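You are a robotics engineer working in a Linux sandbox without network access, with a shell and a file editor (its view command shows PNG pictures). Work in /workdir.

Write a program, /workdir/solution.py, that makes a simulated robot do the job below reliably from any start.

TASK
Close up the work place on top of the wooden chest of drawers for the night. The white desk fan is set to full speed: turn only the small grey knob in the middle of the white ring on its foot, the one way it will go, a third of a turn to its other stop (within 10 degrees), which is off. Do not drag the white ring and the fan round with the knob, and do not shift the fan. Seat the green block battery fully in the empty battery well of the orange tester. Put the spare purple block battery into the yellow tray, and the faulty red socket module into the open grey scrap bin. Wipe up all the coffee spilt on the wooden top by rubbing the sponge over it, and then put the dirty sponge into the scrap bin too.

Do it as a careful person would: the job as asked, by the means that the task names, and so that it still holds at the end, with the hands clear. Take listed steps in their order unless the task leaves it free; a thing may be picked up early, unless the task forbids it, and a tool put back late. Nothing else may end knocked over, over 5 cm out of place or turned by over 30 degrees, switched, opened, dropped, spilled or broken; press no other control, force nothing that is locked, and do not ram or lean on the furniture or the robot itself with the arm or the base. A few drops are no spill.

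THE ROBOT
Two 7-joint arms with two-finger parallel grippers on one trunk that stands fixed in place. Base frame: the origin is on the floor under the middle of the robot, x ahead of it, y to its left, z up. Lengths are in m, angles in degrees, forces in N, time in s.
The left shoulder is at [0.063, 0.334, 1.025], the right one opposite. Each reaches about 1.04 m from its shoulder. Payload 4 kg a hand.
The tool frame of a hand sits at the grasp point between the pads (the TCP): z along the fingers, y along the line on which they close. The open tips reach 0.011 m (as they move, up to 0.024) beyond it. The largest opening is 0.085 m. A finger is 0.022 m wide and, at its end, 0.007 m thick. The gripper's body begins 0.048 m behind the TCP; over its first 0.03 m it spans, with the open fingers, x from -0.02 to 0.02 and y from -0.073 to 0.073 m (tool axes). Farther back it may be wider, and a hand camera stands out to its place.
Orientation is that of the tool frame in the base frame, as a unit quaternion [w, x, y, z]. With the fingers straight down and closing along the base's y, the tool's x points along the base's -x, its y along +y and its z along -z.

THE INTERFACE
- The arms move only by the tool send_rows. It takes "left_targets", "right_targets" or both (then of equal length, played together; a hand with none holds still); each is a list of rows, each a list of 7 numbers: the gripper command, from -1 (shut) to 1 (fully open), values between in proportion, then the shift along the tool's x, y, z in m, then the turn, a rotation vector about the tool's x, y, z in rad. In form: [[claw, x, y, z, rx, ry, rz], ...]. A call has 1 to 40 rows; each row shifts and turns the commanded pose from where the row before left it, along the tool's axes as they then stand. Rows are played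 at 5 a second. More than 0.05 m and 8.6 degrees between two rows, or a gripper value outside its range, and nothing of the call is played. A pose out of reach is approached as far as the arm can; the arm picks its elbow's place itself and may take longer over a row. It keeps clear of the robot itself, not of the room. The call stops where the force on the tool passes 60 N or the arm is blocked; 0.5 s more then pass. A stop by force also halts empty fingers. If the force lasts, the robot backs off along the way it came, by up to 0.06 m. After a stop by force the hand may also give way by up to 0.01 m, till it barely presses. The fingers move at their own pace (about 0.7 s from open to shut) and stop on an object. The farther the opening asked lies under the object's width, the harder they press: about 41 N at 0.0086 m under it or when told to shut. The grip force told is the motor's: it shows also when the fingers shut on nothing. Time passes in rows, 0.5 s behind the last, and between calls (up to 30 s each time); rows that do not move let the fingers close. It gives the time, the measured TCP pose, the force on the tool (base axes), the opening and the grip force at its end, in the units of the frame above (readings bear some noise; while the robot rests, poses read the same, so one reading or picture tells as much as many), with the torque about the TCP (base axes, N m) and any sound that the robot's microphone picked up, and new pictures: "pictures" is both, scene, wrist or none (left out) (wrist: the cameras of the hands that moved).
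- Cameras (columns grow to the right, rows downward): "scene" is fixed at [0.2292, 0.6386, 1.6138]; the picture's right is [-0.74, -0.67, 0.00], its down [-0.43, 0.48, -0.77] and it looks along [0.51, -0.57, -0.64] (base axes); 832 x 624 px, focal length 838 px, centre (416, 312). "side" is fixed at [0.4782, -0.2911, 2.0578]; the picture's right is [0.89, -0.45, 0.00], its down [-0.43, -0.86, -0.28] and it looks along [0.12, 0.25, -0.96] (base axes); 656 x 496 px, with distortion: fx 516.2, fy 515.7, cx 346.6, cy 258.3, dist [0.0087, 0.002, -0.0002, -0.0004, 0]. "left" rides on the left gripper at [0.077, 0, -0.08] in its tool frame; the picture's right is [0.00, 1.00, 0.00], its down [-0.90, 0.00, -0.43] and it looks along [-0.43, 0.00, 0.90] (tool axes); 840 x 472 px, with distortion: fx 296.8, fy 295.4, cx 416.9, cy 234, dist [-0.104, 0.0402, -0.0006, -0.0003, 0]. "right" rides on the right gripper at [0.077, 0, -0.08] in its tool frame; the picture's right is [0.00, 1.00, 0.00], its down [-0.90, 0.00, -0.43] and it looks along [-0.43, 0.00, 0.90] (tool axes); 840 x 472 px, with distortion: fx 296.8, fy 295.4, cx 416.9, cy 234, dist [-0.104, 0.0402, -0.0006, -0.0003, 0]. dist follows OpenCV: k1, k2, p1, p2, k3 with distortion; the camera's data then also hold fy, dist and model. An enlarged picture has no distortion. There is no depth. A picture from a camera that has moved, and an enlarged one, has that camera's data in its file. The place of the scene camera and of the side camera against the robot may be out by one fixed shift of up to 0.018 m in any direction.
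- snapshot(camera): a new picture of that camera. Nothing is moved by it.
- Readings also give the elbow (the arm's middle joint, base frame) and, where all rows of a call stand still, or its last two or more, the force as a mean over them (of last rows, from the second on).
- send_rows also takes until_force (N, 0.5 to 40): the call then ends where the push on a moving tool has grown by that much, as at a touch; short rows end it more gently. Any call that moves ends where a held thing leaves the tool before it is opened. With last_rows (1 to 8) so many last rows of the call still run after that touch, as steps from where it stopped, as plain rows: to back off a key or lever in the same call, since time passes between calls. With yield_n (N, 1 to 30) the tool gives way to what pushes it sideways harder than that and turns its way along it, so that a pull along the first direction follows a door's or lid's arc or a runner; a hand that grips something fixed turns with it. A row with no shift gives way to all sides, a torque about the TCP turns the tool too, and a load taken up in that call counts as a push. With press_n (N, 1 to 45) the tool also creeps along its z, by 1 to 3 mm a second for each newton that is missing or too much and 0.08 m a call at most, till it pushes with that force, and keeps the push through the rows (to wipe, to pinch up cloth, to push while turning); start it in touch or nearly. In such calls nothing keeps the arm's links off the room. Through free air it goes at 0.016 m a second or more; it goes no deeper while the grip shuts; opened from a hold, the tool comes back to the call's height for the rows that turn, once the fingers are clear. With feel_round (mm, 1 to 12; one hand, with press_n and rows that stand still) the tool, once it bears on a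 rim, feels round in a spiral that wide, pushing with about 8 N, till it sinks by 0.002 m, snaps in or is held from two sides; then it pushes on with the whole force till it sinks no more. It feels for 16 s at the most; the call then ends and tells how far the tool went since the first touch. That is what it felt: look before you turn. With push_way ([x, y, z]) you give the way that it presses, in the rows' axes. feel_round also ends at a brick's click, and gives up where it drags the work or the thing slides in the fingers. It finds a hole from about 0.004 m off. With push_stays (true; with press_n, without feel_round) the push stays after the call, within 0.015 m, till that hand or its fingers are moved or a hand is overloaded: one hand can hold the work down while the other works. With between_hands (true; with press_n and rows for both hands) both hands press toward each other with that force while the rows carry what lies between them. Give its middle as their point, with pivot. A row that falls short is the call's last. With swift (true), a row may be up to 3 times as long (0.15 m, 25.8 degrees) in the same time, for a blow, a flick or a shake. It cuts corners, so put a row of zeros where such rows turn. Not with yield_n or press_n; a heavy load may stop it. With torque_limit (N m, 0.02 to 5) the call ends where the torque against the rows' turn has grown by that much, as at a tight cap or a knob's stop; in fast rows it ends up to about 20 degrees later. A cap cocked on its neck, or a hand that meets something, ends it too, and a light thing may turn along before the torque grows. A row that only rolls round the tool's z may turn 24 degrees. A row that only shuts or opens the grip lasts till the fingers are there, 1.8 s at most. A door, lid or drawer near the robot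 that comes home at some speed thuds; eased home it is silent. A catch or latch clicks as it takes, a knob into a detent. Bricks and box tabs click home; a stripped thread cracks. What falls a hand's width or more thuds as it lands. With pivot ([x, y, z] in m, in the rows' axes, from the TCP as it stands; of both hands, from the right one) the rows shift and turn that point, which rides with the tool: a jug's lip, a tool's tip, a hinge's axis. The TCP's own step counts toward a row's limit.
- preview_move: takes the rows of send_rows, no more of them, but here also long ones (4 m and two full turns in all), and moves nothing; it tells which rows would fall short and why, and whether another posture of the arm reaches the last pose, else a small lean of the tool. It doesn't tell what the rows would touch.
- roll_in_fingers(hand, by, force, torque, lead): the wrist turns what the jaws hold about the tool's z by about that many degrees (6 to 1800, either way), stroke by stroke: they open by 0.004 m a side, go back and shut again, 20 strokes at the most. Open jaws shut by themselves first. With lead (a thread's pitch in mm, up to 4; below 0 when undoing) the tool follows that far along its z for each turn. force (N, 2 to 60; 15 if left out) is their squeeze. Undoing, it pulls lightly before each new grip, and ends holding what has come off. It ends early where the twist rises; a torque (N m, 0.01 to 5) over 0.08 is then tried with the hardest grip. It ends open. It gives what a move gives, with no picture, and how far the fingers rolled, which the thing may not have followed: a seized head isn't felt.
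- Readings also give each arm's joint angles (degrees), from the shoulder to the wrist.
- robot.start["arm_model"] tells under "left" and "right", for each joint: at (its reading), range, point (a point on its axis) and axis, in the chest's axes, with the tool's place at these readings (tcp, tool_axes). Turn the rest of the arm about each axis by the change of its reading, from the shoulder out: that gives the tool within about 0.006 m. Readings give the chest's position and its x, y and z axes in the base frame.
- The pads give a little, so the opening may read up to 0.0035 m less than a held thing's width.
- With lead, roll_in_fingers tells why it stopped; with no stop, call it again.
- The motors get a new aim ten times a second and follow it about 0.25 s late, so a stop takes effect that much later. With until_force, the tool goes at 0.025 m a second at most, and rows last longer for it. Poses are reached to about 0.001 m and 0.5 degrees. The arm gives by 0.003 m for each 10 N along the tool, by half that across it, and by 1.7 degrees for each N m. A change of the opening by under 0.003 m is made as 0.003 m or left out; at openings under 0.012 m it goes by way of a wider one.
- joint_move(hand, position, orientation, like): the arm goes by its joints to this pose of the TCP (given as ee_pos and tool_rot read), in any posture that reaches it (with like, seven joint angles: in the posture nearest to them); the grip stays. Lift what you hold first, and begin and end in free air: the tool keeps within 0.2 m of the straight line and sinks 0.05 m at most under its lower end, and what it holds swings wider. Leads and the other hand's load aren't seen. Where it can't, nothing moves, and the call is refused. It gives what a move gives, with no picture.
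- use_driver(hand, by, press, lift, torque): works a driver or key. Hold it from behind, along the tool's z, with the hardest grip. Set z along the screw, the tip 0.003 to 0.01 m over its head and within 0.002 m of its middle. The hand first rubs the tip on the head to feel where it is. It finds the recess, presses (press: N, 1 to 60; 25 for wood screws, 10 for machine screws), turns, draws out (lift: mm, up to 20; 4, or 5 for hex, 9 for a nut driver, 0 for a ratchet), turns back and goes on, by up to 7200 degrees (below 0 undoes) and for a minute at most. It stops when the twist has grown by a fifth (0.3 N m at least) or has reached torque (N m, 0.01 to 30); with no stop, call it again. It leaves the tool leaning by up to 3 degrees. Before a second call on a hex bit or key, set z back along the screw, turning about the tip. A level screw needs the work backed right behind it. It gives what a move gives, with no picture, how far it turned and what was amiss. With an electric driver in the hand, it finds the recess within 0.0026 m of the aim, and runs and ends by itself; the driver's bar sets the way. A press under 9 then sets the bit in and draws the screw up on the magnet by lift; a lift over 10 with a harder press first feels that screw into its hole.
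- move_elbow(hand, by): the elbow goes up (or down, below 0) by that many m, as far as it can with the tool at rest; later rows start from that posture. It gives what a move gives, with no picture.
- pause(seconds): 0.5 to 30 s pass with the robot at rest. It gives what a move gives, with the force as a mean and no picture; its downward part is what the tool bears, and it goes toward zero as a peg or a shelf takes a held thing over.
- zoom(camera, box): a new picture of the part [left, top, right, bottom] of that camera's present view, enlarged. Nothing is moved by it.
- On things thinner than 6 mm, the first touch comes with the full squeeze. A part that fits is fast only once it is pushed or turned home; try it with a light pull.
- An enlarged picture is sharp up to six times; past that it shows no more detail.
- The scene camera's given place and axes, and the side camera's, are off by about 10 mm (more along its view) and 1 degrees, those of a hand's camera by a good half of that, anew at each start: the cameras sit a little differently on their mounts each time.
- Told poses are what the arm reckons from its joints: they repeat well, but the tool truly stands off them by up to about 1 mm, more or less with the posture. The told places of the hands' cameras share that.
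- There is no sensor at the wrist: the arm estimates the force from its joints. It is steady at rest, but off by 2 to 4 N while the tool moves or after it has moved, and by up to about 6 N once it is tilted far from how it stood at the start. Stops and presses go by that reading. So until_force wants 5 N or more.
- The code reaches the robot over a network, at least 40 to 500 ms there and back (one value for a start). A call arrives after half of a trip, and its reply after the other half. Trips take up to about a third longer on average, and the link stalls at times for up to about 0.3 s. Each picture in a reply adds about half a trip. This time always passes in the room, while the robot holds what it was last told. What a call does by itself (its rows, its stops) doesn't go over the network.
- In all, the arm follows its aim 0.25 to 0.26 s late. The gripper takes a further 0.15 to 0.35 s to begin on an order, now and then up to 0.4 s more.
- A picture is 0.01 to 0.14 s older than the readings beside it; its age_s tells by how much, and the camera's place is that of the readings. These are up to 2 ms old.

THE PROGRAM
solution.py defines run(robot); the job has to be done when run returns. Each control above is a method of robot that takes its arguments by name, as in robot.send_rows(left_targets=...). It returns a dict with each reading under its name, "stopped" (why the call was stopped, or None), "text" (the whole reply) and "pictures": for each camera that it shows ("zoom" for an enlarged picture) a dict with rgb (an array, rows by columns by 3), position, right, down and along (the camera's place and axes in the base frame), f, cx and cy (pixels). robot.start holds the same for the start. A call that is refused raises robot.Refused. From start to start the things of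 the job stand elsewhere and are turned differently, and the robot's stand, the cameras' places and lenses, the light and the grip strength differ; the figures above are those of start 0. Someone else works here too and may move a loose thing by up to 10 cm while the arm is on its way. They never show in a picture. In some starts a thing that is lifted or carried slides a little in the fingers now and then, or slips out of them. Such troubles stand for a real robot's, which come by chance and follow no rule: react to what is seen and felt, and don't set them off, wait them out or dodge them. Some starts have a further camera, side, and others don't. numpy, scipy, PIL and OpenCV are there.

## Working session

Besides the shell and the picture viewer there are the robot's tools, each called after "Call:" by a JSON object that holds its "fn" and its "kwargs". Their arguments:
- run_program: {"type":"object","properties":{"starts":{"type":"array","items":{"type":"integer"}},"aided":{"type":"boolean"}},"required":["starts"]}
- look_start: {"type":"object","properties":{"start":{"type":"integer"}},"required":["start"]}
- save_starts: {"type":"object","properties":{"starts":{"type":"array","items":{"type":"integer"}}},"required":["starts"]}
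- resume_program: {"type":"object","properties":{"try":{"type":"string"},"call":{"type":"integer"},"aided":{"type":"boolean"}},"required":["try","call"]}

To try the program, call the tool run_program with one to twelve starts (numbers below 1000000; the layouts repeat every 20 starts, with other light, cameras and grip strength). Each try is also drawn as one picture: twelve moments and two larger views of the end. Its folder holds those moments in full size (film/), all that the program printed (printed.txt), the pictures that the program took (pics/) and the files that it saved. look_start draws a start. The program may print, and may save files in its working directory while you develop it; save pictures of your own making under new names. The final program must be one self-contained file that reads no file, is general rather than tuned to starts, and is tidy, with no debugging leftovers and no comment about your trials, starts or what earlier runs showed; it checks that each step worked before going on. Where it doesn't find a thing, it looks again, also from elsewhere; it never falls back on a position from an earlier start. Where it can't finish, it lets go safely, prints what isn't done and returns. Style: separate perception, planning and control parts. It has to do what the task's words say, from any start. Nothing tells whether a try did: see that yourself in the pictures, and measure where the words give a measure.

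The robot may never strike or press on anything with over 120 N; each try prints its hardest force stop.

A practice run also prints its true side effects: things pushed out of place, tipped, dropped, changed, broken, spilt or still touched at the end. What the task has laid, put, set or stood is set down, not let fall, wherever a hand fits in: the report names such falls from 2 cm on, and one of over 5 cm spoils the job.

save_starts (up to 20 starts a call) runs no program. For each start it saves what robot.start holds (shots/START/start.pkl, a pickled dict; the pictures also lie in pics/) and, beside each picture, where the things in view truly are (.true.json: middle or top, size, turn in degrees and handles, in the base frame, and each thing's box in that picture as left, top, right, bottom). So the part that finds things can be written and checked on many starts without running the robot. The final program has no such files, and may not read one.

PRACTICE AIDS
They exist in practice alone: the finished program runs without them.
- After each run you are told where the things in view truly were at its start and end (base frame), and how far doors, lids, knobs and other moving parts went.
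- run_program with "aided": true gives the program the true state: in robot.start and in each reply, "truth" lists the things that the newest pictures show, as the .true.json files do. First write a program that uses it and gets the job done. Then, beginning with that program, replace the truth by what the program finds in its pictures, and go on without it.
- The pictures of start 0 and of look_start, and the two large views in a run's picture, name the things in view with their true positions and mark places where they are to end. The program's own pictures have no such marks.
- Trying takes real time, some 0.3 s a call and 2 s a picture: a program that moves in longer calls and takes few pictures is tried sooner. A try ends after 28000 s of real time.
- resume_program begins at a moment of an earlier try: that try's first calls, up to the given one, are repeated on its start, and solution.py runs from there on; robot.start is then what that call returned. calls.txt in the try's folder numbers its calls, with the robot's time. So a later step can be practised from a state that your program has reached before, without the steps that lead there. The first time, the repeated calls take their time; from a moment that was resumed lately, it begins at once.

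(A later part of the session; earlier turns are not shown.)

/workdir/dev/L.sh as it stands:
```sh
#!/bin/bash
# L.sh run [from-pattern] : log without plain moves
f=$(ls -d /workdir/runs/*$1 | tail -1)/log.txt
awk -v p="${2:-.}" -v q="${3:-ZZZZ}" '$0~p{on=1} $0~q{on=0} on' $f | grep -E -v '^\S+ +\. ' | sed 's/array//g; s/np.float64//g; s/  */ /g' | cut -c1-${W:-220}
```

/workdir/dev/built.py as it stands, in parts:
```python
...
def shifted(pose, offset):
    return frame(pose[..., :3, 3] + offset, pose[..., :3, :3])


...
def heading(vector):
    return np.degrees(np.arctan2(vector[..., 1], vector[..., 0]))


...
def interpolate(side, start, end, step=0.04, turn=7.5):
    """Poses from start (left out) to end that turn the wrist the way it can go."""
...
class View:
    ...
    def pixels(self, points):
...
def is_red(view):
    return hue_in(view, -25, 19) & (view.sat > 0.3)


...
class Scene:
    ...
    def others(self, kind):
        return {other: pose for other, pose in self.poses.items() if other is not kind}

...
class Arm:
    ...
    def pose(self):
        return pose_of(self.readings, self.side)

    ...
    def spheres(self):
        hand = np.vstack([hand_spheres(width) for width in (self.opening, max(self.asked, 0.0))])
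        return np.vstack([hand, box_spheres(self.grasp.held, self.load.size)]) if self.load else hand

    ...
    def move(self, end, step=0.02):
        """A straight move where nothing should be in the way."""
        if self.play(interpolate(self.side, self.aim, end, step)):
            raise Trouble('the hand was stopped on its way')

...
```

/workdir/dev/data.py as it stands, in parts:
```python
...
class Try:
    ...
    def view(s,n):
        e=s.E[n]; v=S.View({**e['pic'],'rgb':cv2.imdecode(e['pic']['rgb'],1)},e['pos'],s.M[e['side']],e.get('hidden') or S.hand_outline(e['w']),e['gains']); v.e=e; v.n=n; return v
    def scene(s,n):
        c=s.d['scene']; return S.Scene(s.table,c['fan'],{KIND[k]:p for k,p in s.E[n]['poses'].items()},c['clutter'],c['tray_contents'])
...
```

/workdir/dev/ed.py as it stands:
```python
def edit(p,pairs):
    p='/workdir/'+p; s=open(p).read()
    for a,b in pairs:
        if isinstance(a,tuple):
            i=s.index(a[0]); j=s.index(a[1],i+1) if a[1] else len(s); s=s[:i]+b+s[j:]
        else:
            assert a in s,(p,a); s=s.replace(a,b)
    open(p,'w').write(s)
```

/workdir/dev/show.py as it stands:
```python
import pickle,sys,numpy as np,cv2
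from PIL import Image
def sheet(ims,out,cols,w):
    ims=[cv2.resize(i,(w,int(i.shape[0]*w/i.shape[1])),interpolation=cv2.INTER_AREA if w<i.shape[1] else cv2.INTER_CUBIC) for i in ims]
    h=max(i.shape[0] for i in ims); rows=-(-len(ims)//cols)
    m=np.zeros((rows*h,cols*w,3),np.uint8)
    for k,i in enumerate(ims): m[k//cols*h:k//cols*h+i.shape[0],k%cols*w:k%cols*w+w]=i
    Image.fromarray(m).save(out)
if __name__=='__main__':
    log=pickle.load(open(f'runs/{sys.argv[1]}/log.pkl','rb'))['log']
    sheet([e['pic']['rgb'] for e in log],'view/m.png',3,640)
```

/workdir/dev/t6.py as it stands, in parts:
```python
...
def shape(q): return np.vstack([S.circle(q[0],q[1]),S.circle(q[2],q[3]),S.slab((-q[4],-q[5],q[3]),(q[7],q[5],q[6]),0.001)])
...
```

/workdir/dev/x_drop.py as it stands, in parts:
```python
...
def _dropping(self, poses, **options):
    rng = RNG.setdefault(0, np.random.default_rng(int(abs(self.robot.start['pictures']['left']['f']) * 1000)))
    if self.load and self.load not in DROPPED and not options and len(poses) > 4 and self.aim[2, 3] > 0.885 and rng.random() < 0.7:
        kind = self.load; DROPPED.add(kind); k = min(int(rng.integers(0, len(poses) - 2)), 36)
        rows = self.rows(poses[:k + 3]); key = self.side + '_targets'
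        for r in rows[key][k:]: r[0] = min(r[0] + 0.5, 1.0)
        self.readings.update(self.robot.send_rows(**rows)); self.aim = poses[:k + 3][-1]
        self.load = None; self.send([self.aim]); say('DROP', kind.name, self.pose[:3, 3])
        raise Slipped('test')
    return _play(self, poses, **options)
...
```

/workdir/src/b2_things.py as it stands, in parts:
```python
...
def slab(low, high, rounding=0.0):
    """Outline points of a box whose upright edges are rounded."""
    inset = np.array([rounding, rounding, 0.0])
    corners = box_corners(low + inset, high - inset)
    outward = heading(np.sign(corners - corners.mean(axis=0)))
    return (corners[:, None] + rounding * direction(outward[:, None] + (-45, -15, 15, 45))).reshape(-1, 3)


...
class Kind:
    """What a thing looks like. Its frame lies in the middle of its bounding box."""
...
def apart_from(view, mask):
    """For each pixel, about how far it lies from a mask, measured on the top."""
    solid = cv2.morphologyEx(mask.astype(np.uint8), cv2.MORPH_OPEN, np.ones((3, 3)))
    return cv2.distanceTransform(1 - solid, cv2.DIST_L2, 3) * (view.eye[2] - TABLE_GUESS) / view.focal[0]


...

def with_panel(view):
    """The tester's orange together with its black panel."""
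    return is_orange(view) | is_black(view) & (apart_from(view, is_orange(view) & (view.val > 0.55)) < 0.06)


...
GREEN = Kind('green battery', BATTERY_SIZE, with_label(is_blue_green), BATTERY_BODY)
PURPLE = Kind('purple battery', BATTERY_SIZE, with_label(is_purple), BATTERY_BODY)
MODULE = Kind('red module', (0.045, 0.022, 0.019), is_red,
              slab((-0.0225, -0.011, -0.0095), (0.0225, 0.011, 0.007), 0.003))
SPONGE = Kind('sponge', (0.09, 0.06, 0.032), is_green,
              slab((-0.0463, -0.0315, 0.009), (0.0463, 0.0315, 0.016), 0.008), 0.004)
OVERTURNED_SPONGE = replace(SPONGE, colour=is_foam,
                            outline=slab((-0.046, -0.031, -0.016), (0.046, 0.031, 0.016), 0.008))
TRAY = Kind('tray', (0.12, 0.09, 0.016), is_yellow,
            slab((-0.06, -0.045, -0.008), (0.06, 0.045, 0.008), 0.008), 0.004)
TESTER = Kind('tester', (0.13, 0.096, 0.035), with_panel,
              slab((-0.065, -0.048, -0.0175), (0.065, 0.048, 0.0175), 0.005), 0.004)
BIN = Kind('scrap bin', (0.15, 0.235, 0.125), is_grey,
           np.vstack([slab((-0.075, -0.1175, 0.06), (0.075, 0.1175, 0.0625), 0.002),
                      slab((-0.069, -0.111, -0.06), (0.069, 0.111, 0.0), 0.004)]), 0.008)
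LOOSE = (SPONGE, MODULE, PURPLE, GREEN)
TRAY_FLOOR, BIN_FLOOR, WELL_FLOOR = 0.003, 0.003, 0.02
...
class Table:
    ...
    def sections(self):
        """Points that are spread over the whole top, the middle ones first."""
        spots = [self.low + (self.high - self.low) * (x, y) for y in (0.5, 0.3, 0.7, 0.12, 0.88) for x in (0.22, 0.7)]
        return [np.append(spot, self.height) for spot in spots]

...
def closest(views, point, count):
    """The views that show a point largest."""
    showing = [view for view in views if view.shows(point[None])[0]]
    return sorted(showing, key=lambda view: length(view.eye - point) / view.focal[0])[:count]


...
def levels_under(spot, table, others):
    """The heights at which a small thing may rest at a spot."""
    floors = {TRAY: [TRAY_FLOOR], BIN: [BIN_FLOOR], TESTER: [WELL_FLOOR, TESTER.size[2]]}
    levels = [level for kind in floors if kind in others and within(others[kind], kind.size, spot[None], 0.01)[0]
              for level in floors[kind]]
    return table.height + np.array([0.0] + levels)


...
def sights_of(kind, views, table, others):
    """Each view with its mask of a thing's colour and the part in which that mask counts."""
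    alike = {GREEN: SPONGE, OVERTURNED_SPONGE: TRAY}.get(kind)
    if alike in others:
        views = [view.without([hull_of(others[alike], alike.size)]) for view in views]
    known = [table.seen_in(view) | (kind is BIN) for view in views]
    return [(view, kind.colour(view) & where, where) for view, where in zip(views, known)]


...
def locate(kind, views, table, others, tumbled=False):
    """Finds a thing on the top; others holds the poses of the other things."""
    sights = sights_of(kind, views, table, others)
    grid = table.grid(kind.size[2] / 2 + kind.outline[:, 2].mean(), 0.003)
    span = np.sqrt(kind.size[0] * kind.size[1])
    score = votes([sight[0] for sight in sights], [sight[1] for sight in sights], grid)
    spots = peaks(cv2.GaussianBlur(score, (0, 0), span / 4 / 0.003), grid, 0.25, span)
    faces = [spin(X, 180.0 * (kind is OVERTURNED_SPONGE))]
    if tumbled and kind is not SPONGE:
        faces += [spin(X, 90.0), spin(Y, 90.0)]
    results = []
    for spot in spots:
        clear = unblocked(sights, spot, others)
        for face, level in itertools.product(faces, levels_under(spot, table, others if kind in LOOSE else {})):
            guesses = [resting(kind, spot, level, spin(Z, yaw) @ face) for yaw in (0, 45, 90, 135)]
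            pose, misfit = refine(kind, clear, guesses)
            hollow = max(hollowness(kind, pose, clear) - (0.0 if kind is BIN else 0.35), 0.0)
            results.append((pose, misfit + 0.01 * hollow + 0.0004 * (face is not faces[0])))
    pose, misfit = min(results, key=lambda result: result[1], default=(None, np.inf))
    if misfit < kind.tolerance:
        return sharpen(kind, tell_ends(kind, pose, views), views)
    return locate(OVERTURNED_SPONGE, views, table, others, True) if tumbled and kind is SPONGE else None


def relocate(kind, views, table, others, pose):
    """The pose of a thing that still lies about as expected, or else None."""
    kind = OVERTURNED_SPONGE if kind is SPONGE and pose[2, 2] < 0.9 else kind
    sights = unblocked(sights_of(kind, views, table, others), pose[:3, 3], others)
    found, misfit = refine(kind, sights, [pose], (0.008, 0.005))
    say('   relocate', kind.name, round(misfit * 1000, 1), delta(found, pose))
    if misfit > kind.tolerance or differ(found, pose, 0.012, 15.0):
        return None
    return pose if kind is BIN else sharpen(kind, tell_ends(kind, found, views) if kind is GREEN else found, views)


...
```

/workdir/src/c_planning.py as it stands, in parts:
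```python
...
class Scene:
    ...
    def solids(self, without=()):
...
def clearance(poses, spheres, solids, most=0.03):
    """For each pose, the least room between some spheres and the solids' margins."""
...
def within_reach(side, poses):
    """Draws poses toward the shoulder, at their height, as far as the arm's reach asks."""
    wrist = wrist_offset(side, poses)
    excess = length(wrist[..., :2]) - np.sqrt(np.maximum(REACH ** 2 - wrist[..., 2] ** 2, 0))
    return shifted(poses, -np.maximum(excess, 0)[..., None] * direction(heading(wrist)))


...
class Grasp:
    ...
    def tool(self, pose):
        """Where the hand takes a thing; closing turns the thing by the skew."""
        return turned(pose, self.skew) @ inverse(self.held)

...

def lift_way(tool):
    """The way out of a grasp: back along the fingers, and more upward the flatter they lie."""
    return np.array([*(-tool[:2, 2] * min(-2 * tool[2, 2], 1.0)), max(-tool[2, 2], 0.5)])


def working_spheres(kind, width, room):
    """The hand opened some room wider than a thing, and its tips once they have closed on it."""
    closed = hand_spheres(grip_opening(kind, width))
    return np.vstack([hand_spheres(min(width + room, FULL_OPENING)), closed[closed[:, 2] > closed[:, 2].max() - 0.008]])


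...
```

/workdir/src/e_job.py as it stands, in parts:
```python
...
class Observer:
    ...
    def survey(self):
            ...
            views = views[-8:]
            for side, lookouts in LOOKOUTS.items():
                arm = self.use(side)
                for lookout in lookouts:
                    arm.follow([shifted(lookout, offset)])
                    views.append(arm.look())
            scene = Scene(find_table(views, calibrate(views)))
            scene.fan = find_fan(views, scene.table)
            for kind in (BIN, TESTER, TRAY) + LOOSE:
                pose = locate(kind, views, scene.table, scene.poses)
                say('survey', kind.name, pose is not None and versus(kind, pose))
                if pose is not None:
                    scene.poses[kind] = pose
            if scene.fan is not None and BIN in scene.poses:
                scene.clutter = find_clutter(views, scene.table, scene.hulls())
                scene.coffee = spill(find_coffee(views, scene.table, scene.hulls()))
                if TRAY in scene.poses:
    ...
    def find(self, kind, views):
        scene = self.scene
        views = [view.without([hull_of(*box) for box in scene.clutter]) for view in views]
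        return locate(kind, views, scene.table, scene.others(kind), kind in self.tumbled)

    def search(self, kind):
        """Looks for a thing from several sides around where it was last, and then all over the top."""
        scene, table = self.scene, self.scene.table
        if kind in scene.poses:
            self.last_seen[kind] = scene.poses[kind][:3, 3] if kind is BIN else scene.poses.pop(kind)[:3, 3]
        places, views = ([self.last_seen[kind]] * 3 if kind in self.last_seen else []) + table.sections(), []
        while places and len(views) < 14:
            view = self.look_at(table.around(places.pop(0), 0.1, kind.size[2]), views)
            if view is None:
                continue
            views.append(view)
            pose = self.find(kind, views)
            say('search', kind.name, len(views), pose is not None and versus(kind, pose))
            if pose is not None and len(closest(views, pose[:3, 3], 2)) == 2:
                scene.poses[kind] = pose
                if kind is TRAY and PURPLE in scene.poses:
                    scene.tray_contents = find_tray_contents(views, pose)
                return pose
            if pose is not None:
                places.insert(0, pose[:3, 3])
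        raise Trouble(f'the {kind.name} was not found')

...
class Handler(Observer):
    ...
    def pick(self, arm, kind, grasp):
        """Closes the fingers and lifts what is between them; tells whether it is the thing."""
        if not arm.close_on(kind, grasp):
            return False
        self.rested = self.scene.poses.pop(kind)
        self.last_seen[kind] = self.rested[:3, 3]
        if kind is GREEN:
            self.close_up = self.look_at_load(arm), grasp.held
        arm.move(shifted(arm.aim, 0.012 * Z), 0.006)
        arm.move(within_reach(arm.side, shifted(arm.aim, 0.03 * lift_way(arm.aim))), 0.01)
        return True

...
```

```bash
cd /workdir/dev; python3 - <<'E'
from data import *
T=Try('045_start126'); ims=[]
for n in (211,214,220,260,263,268):
    v=T.view(n); c=v.pixels(np.array([[0.652,0.034,0.85]]))[0].astype(int); im=np.pad(v.rgb,((60,60),(60,60),(0,0)))[c[1]:c[1]+120,c[0]:c[0]+120]
    m=np.pad(S.is_red(v).astype(np.uint8)*255,60)[c[1]:c[1]+120,c[0]:c[0]+120]
    if im.shape[:2]!=(120,120): continue
    ims.append(np.vstack([cv2.resize(im,(260,260),interpolation=cv2.INTER_CUBIC),cv2.resize(np.dstack([m]*3),(260,260))]))
cv2.imwrite('/workdir/view/m.png',np.hstack(ims)[...,::-1])
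E
cd ..; W=150 dev/L.sh 045_start126 | sed -n '/===== seat_b/,/===== store/p' | grep -v -E 'relocate|seen' | head -30
```

```text
[51|29] ===== seat_battery
[51|29] plan green battery OntoTable right w26 p0 sk0 L0 c23 f0 at [ 0.649 -0.358 0.872]
[72|44] DROP green battery [ 0.6163 -0.3511 0.9475]
[72|45] SLIP green battery {'centre': [0.615, -0.352, 0.848], 'yaw': 11.0, 'tilt': 0, 'foot_top_z': [0.84, 0.857]}
[75|49] search green battery 1 ('err', ([0.2, 0.5, 0.5]), 0.9, 'tilt', 0)
[77|52] search green battery 2 ('err', ([0.3, 0.6, 0.5]), 0.2, 'tilt', 0)
[77|52] plan green battery OntoTable right w26 p0 sk0 L0 c23 f0 at [ 0.649 -0.358 0.872]
[98|72] release True (([-0.1, -0.2, 0. ]), ([ 0.2, -0.1, 0.3])) fall 0 {'centre': [0.649, -0.359, 0.849], 'yaw': 100.0, 'tilt': 0, 'foot_top_z': [0.84
[101|75] after {'centre': [0.649, -0.359, 0.848], 'yaw': 100.0, 'tilt': 0, 'foot_top_z': [0.84, 0.857]}
[101|75] plan green battery IntoWell right w26 p7 sk0 L7 c5 f0 at [ 0.73 -0.114 0.903]
[123|92] zoomed ('err', ([ 1.1, -0.7, -3.5]), 0.1, 'tilt', 0)
[123|94] find_held [0. 0. 0.] 0.85 0.85
[123|94] held (([0. , 0.2, 1.1]), 'tilt', 0, 0)
[131|103] find_held [0. 0. 0.] 0.85 0.85
[131|103] held (([-0.6, 0.1, -0.3]), 'tilt', 0, 0)
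[131|103] well 0.0 (([ 0.8, -0.2, 0.3]), ([-0.2, -0.3, 0.1])) [-5.8673 -5.7569 -5.5841 -5.4737]
[131|104] release True (([-4.7, -0.2, 0.3]), ([-0.2, -0.3, 0.1])) fall 0 {'centre': [0.727, -0.116, 0.878], 'yaw': -180.0, 'tilt': 0, 'foot_top_z': [0
[134|107] after {'centre': [0.726, -0.116, 0.868], 'yaw': 179.0, 'tilt': 0, 'foot_top_z': [0.86, 0.877]}
[147|117] probe [0.3114 0.4114] {'centre': [0.726, -0.116, 0.868], 'yaw': 179.0, 'tilt': 0, 'foot_top_z': [0.86, 0.877]}
[149|118] ===== store_spare
```

View /workdir/view/m.png

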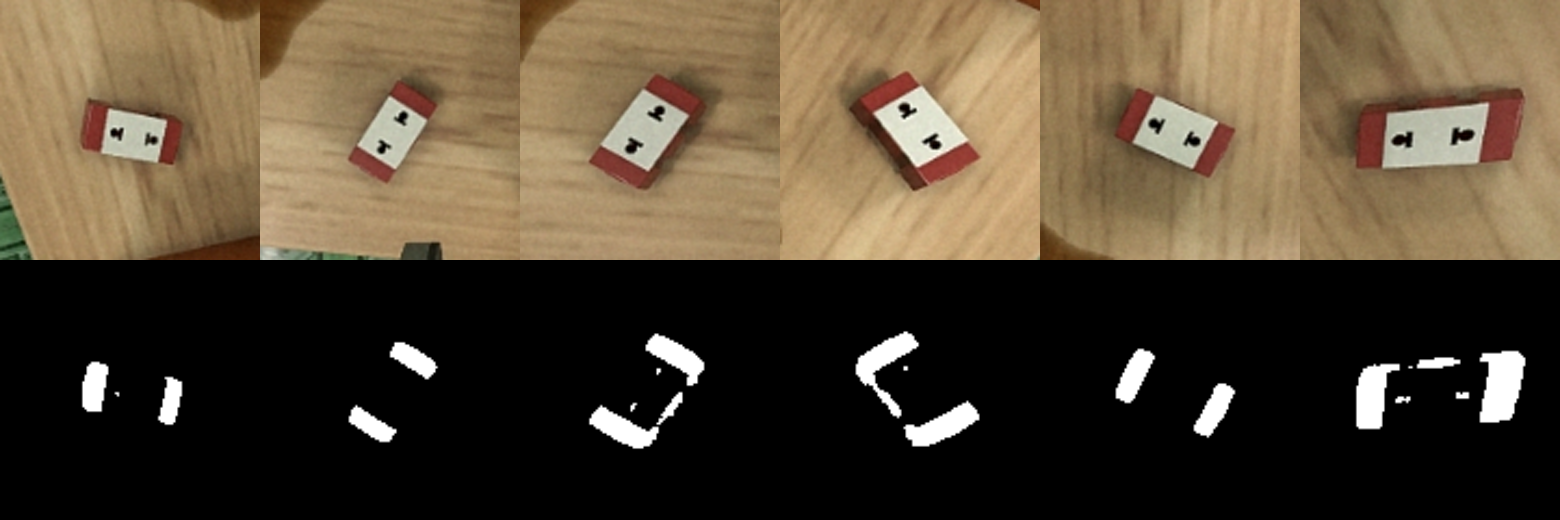

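```bash
cd /workdir/dev; python3 - <<'E'
from ed import edit
edit('src/b2_things.py',[
("def with_panel(view):",
'''def with_plate(view):
    """The module's red together with the white plate that lies between its ends underneath."""
    between = apart_from(view, apart_from(view, is_red(view)) > 0.03) > 0.03
    return is_red(view) | between & (view.sat < 0.3) & (view.val > 0.3)


def with_panel(view):'''),
(("OVERTURNED_SPONGE = replace(","TRAY = Kind("),
'''OVERTURNED = {MODULE: replace(MODULE, colour=with_plate),
              SPONGE: replace(SPONGE, colour=is_foam,
                              outline=slab((-0.046, -0.031, -0.016), (0.046, 0.031, 0.016), 0.008))}
'''),
("{GREEN: SPONGE, OVERTURNED_SPONGE: TRAY}","{GREEN: SPONGE, OVERTURNED[SPONGE]: TRAY}"),
("(kind is OVERTURNED_SPONGE))]","(kind in OVERTURNED.values()))]"),
("levels_under(spot, table, others if kind in LOOSE else {})","levels_under(spot, table, {} if kind in CONTAINERS else others)"),
("    return locate(OVERTURNED_SPONGE, views, table, others, True) if tumbled and kind is SPONGE else None",
 "    return locate(OVERTURNED[kind], views, table, others, True) if tumbled and kind in OVERTURNED else None"),
("    kind = OVERTURNED_SPONGE if kind is SPONGE and pose[2, 2] < 0.9 else kind","    kind = OVERTURNED.get(kind, kind) if pose[2, 2] < 0.9 else kind"),
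("LOOSE = (SPONGE, MODULE, PURPLE, GREEN)","CONTAINERS, LOOSE = (BIN, TESTER, TRAY), (SPONGE, MODULE, PURPLE, GREEN)"),
])
edit('src/e_job.py',[("(BIN, TESTER, TRAY) + LOOSE","CONTAINERS + LOOSE"),
("""table.sections(), []
        while places and len(views) < 14:""","""table.sections(), []
        sightings = 0
        while places and len(views) < 14:"""),
("""            if pose is not None and len(closest(views, pose[:3, 3], 2)) == 2:
""","""            sightings = 0 if pose is None else sightings + 1
            if sightings > 2 or sightings and len(closest(views, pose[:3, 3], 2)) == 2:
""")])
E
grep -n OVERTURNED_ ../src/*.py; cat > t45.py <<'E'
from data import *
T=Try('045_start126'); ns=T.find('search red module'); sc=T.scene(ns[0]); oth=sc.others(S.MODULE)
for grp in ([ns[0]],[ns[1]],ns[:2],ns[:3],[ns[12]],ns[12:14],ns[12:16]):
    t=time.time(); p=S.locate(S.MODULE,[T.view(n) for n in grp],T.table,oth,True); print(grp, p is not None and (p[:3,3].round(4),S.heading(p[:,0]).round(1),p[2,:3].round(1)),round(time.time()-t,1))
    if p is not None: print('   ',S.relocate(S.MODULE,[T.view(grp[-1])],T.table,oth,p) is not None)
last=None
for n in sorted(T.E):
    t=[x for k,l in T.E[n]['truth'].items() if k.endswith('tester') for x in l]
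    if t and t[0]['centre']!=last: last=t[0]['centre']; print(n,last)
E
python3 t45.py
```

```text
[211] (array([0.6521, 0.0338, 0.8495]), np.float64(157.1), array([ 0.,  0., -1.])) 0.5
    True
[214] (array([0.6522, 0.0342, 0.8495]), np.float64(-25.1), array([ 0.,  0., -1.])) 0.5
    True
[211, 214] (array([0.6522, 0.0341, 0.8495]), np.float64(-24.5), array([ 0.,  0., -1.])) 0.8
    True
[211, 214, 220] (array([0.652 , 0.0342, 0.8495]), np.float64(-24.6), array([ 0.,  0., -1.])) 1.1
    True
[260] (array([0.6522, 0.0337, 0.8495]), np.float64(-27.9), array([ 0.,  0., -1.])) 0.3
    True
[260, 263] (array([0.6523, 0.034 , 0.8495]), np.float64(-25.9), array([ 0.,  0., -1.])) 0.7
    True
[260, 263, 268, 271] (array([0.6522, 0.0341, 0.8495]), np.float64(-26.0), array([ 0.,  0., -1.])) 1.2
    True
5 [0.7, -0.09, 0.861]
102 [0.697, -0.091, 0.861]
122 [0.696, -0.091, 0.861]
158 [0.684, -0.09, 0.861]
```

```bash
cd /workdir; sed -n '/===== store_spare/,/===== scrap_module/p' runs/045_start126/log.txt | grep -v relocate | cut -c1-190
```

```text
[149|118] ===== store_spare
[149|118] plan purple battery IntoTray right w26 p45 sk0 L45 c13 f0 at [ 0.898 -0.097  0.872]
[153|120]    . send r 16 [ 0.578  -0.1927  0.9188] [ 68  49  52  92  12  49 -93] [-2.4, 1.1, 3.2] 0.046 0.0 
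[155|121]    . move r 0 [ 0.5784 -0.1923  0.9184] [  50   41   18   92   40   58 -116] [-2.0, 1.1, 2.1] 0.046 0.1 
[155|122] seen purple battery ('err', array([0.6, 0.3, 0.5]), 0.4, 'tilt', 0)
[156|123]    . send r 2 [ 0.5942 -0.2148  0.8898] [  48   43   19   94   43   52 -117] [-0.5, 1.3, 3.7] 0.046 0.0 
[156|124] seen purple battery ('err', array([1.1, 0.2, 0.5]), 0.7, 'tilt', 0)
[158|125]    . send r 8 [ 0.6061 -0.2323  0.868 ] [  46   46   20   95   44   48 -118] [-1.2, 2.1, 1.8] 0.046 0.2 
[158|126] seen purple battery ('err', array([0.7, 0.4, 0.5]), 0.7, 'tilt', 0)
[161|127]    . send r 1 [ 0.6072 -0.2323  0.8681] [  46   46   20   94   44   48 -118] [-1.6, 2.0, 1.7] 0.026 40.9 
[162|128]    . send r 3 [ 0.607  -0.2323  0.8803] [  46   44   20   94   43   49 -117] [-2.1, 3.3, 0.9] 0.026 40.6 
[163|129]    . send r 4 [ 0.5946 -0.2156  0.9019] [  48   42   19   94   42   52 -116] [-1.0, 0.9, 0.7] 0.026 41.3 
[168|131]    . send r 18 [ 0.8636 -0.1214  0.9433] [-10  61 -47  57  33  32  10] [-0.7, -0.8, 2.0] 0.0396 0.0 
[169|132]    . send r 1 [ 0.8635 -0.1211  0.9431] [-10  61 -47  57  33  32  10] [-0.4, -0.5, 2.4] 0.0175 0.0 
[169|132] DROP purple battery [ 0.8635 -0.1211  0.9431]
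[169|133] SLIP purple battery {'centre': [0.792, -0.129, 0.848], 'yaw': 175.0, 'tilt': 180, 'foot_top_z': [0.84, 0.857]}
[170|134]    . send r 1 [ 0.8635 -0.1211  0.9431] [-10  61 -47  57  33  32  10] [-0.4, -0.6, 2.4] 0.0368 0.0 
[173|136]    . send r 10 [ 0.7967 -0.1808  1.0784] [-13  44 -52  63  47  49  47] [-0.7, 2.0, 2.9] 0.0368 0.0 
[175|137]    . move r 0 [ 0.7968 -0.1801  1.0777] [  4  36 -11  64   6  41  70] [1.3, 1.9, 2.7] 0.0368 0.0 
[175|138] search purple battery 1 ('err', array([1. , 0.4, 0.5]), 0.9, 'tilt', 180)
[180|140]    . send r 18 [ 0.7661 -0.0792  0.9796] [ 25  52  14  41 -11  68 -35] [-1.9, 1.3, 0.9] 0.0368 0.0 
[180|141] search purple battery 2 ('err', array([0.9, 0.5, 0.5]), 1.0, 'tilt', 180)
[180|141] plan purple battery IntoTray right w26 p45 sk0 L45 c20 f0 at [ 0.899 -0.099  0.872]
[183|143]    . send r 6 [ 0.7455 -0.1265  0.9177] [ 44  44  32  90   1  10 -33] [-1.9, 1.3, 3.9] 0.0456 0.0 
[186|144]    . move r 0 [ 0.7455 -0.1264  0.9176] [ 32  42  12  89  54  16 -78] [-0.7, 0.8, 2.8] 0.0456 0.0 
[187|145]    . send r 1 [ 0.7463 -0.1244  0.9188] [ 33  42  12  90  54  16 -78] [0.7, 1.7, 2.4] 0.0456 0.0 
[187|146] seen purple battery ('err', array([-0. ,  0.6,  0.5]), 0.7, 'tilt', 180)
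[188|147]    . send r 2 [ 0.7733 -0.1261  0.8906] [ 31  47  12  85  54  15 -78] [1.7, 1.1, 3.6] 0.0456 0.1 
[188|148] seen purple battery ('err', array([-0.1,  0.3,  0.5]), 0.5, 'tilt', 180)
[191|149]    . send r 8 [ 0.7938 -0.1278  0.8691] [ 30  50  12  81  53  14 -77] [-0.7, 1.0, 5.1] 0.0456 0.1 
[191|150] seen purple battery ('err', array([-0.1,  0.4,  0.5]), 0.3, 'tilt', 180)
[193|151]    . send r 1 [ 0.7942 -0.128   0.8695] [ 30  50  12  81  53  14 -77] [-0.8, 1.0, 4.9] 0.026 41.1 
[194|152]    . send r 3 [ 0.7942 -0.1279  0.8815] [ 28  49   9  81  55  17 -77] [-0.7, 0.5, 3.3] 0.026 42.0 
[195|153]    . send r 4 [ 0.7743 -0.1266  0.9027] [ 29  45  10  84  55  17 -78] [3.3, -0.7, 1.6] 0.026 40.9 
[198|155]    . send r 11 [ 0.8607 -0.1163  0.9443] [ -6  58 -41  61  43  28 -10] [-0.2, -1.1, 3.9] 0.026 41.2 
[201|156]    . move r 0 [ 0.8603 -0.1157  0.9448] [  9  51  -5  62 -19  24  30] [-0.6, 0.5, 4.0] 0.026 41.2 
[202|157]    . send r 1 [ 0.8607 -0.1173  0.9437] [  8  51  -5  63 -19  23  31] [0.5, -0.1, 3.7] 0.026 41.7 
[202|158] seen tray ('err', array([ 0.8, -1.1,  0. ]), -0.8, 'tilt', 0)
[203|160]    . send r 3 [ 0.8991 -0.0979  0.9014] [ 10  60  -4  52 -19  25  29] [-0.7, 1.1, 2.7] 0.026 41.8 
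[205|161]    . send r 8 [ 0.8991 -0.0983  0.8718] [ 10  62  -5  53 -19  22  30] [0.8, 0.4, 4.3] 0.026 41.5 
[205|162] release True (array([0.6, 0.3, 0.1]), array([ 0.3, -0.3, -0.2])) fall 0 {'centre': [0.897, -0.1, 0.851], 'yaw': -154.0, 'tilt': 180, 'foot_top_z': [0.842, 0.859]}
[207|163]    . send r 1 [ 0.899  -0.0983  0.8718] [ 10  62  -5  53 -19  22  30] [0.6, 0.4, 4.1] 0.0368 0.1 
[208|164]    . send r 3 [ 0.8988 -0.0988  0.9017] [ 10  60  -4  52 -18  25  29] [2.1, 0.7, 1.1] 0.0368 0.0 
[208|165] after {'centre': [0.897, -0.099, 0.85], 'yaw': -154.0, 'tilt': 180, 'foot_top_z': [0.842, 0.859]}
[208|166] seen purple battery ('err', array([ 0.4, -0.4,  1.5]), 0.0, 'tilt', 180)
[208|166] ===== scrap_module
```

```bash
cd /workdir/dev; python3 - <<'E'
from ed import edit
edit('src/c_planning.py',[
(("def lift_way(tool):","def working_spheres("),
'''def lift_off(side, tool, spheres, solids):
    """The way out of a grasp: back along the fingers, and more upward if they lie flat or that is clearer."""
    back = np.array([*(-tool[:2, 2] * min(-2 * tool[2, 2], 1.0)), max(-tool[2, 2], 0.5)])
    ends = within_reach(side, shifted(tool, 0.03 * np.linspace(back, Z, 3)))
    return max(ends, key=lambda end: clearance(interpolate(side, tool, end, 0.008), spheres, solids, 0.002).min())


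''')])
edit('src/e_job.py',[("        arm.move(within_reach(arm.side, shifted(arm.aim, 0.03 * lift_way(arm.aim))), 0.01)\n",
"        arm.move(lift_off(arm.side, arm.aim, arm.spheres(), self.scene.solids()), 0.01)\n")])
edit('dev/x_drop.py',[("k = min(int(rng.integers(0, len(poses) - 2)), 36)","k = min(int(rng.integers(0, max(1, (len(poses) - 2) * (0.75 if kind in (MODULE, SPONGE) else 1)))), 36)")])
E
grep -n lift_way ../src/*.py; cd ..; dev/make.sh dev/x_drop.py
```

```text
2690 solution.py
```

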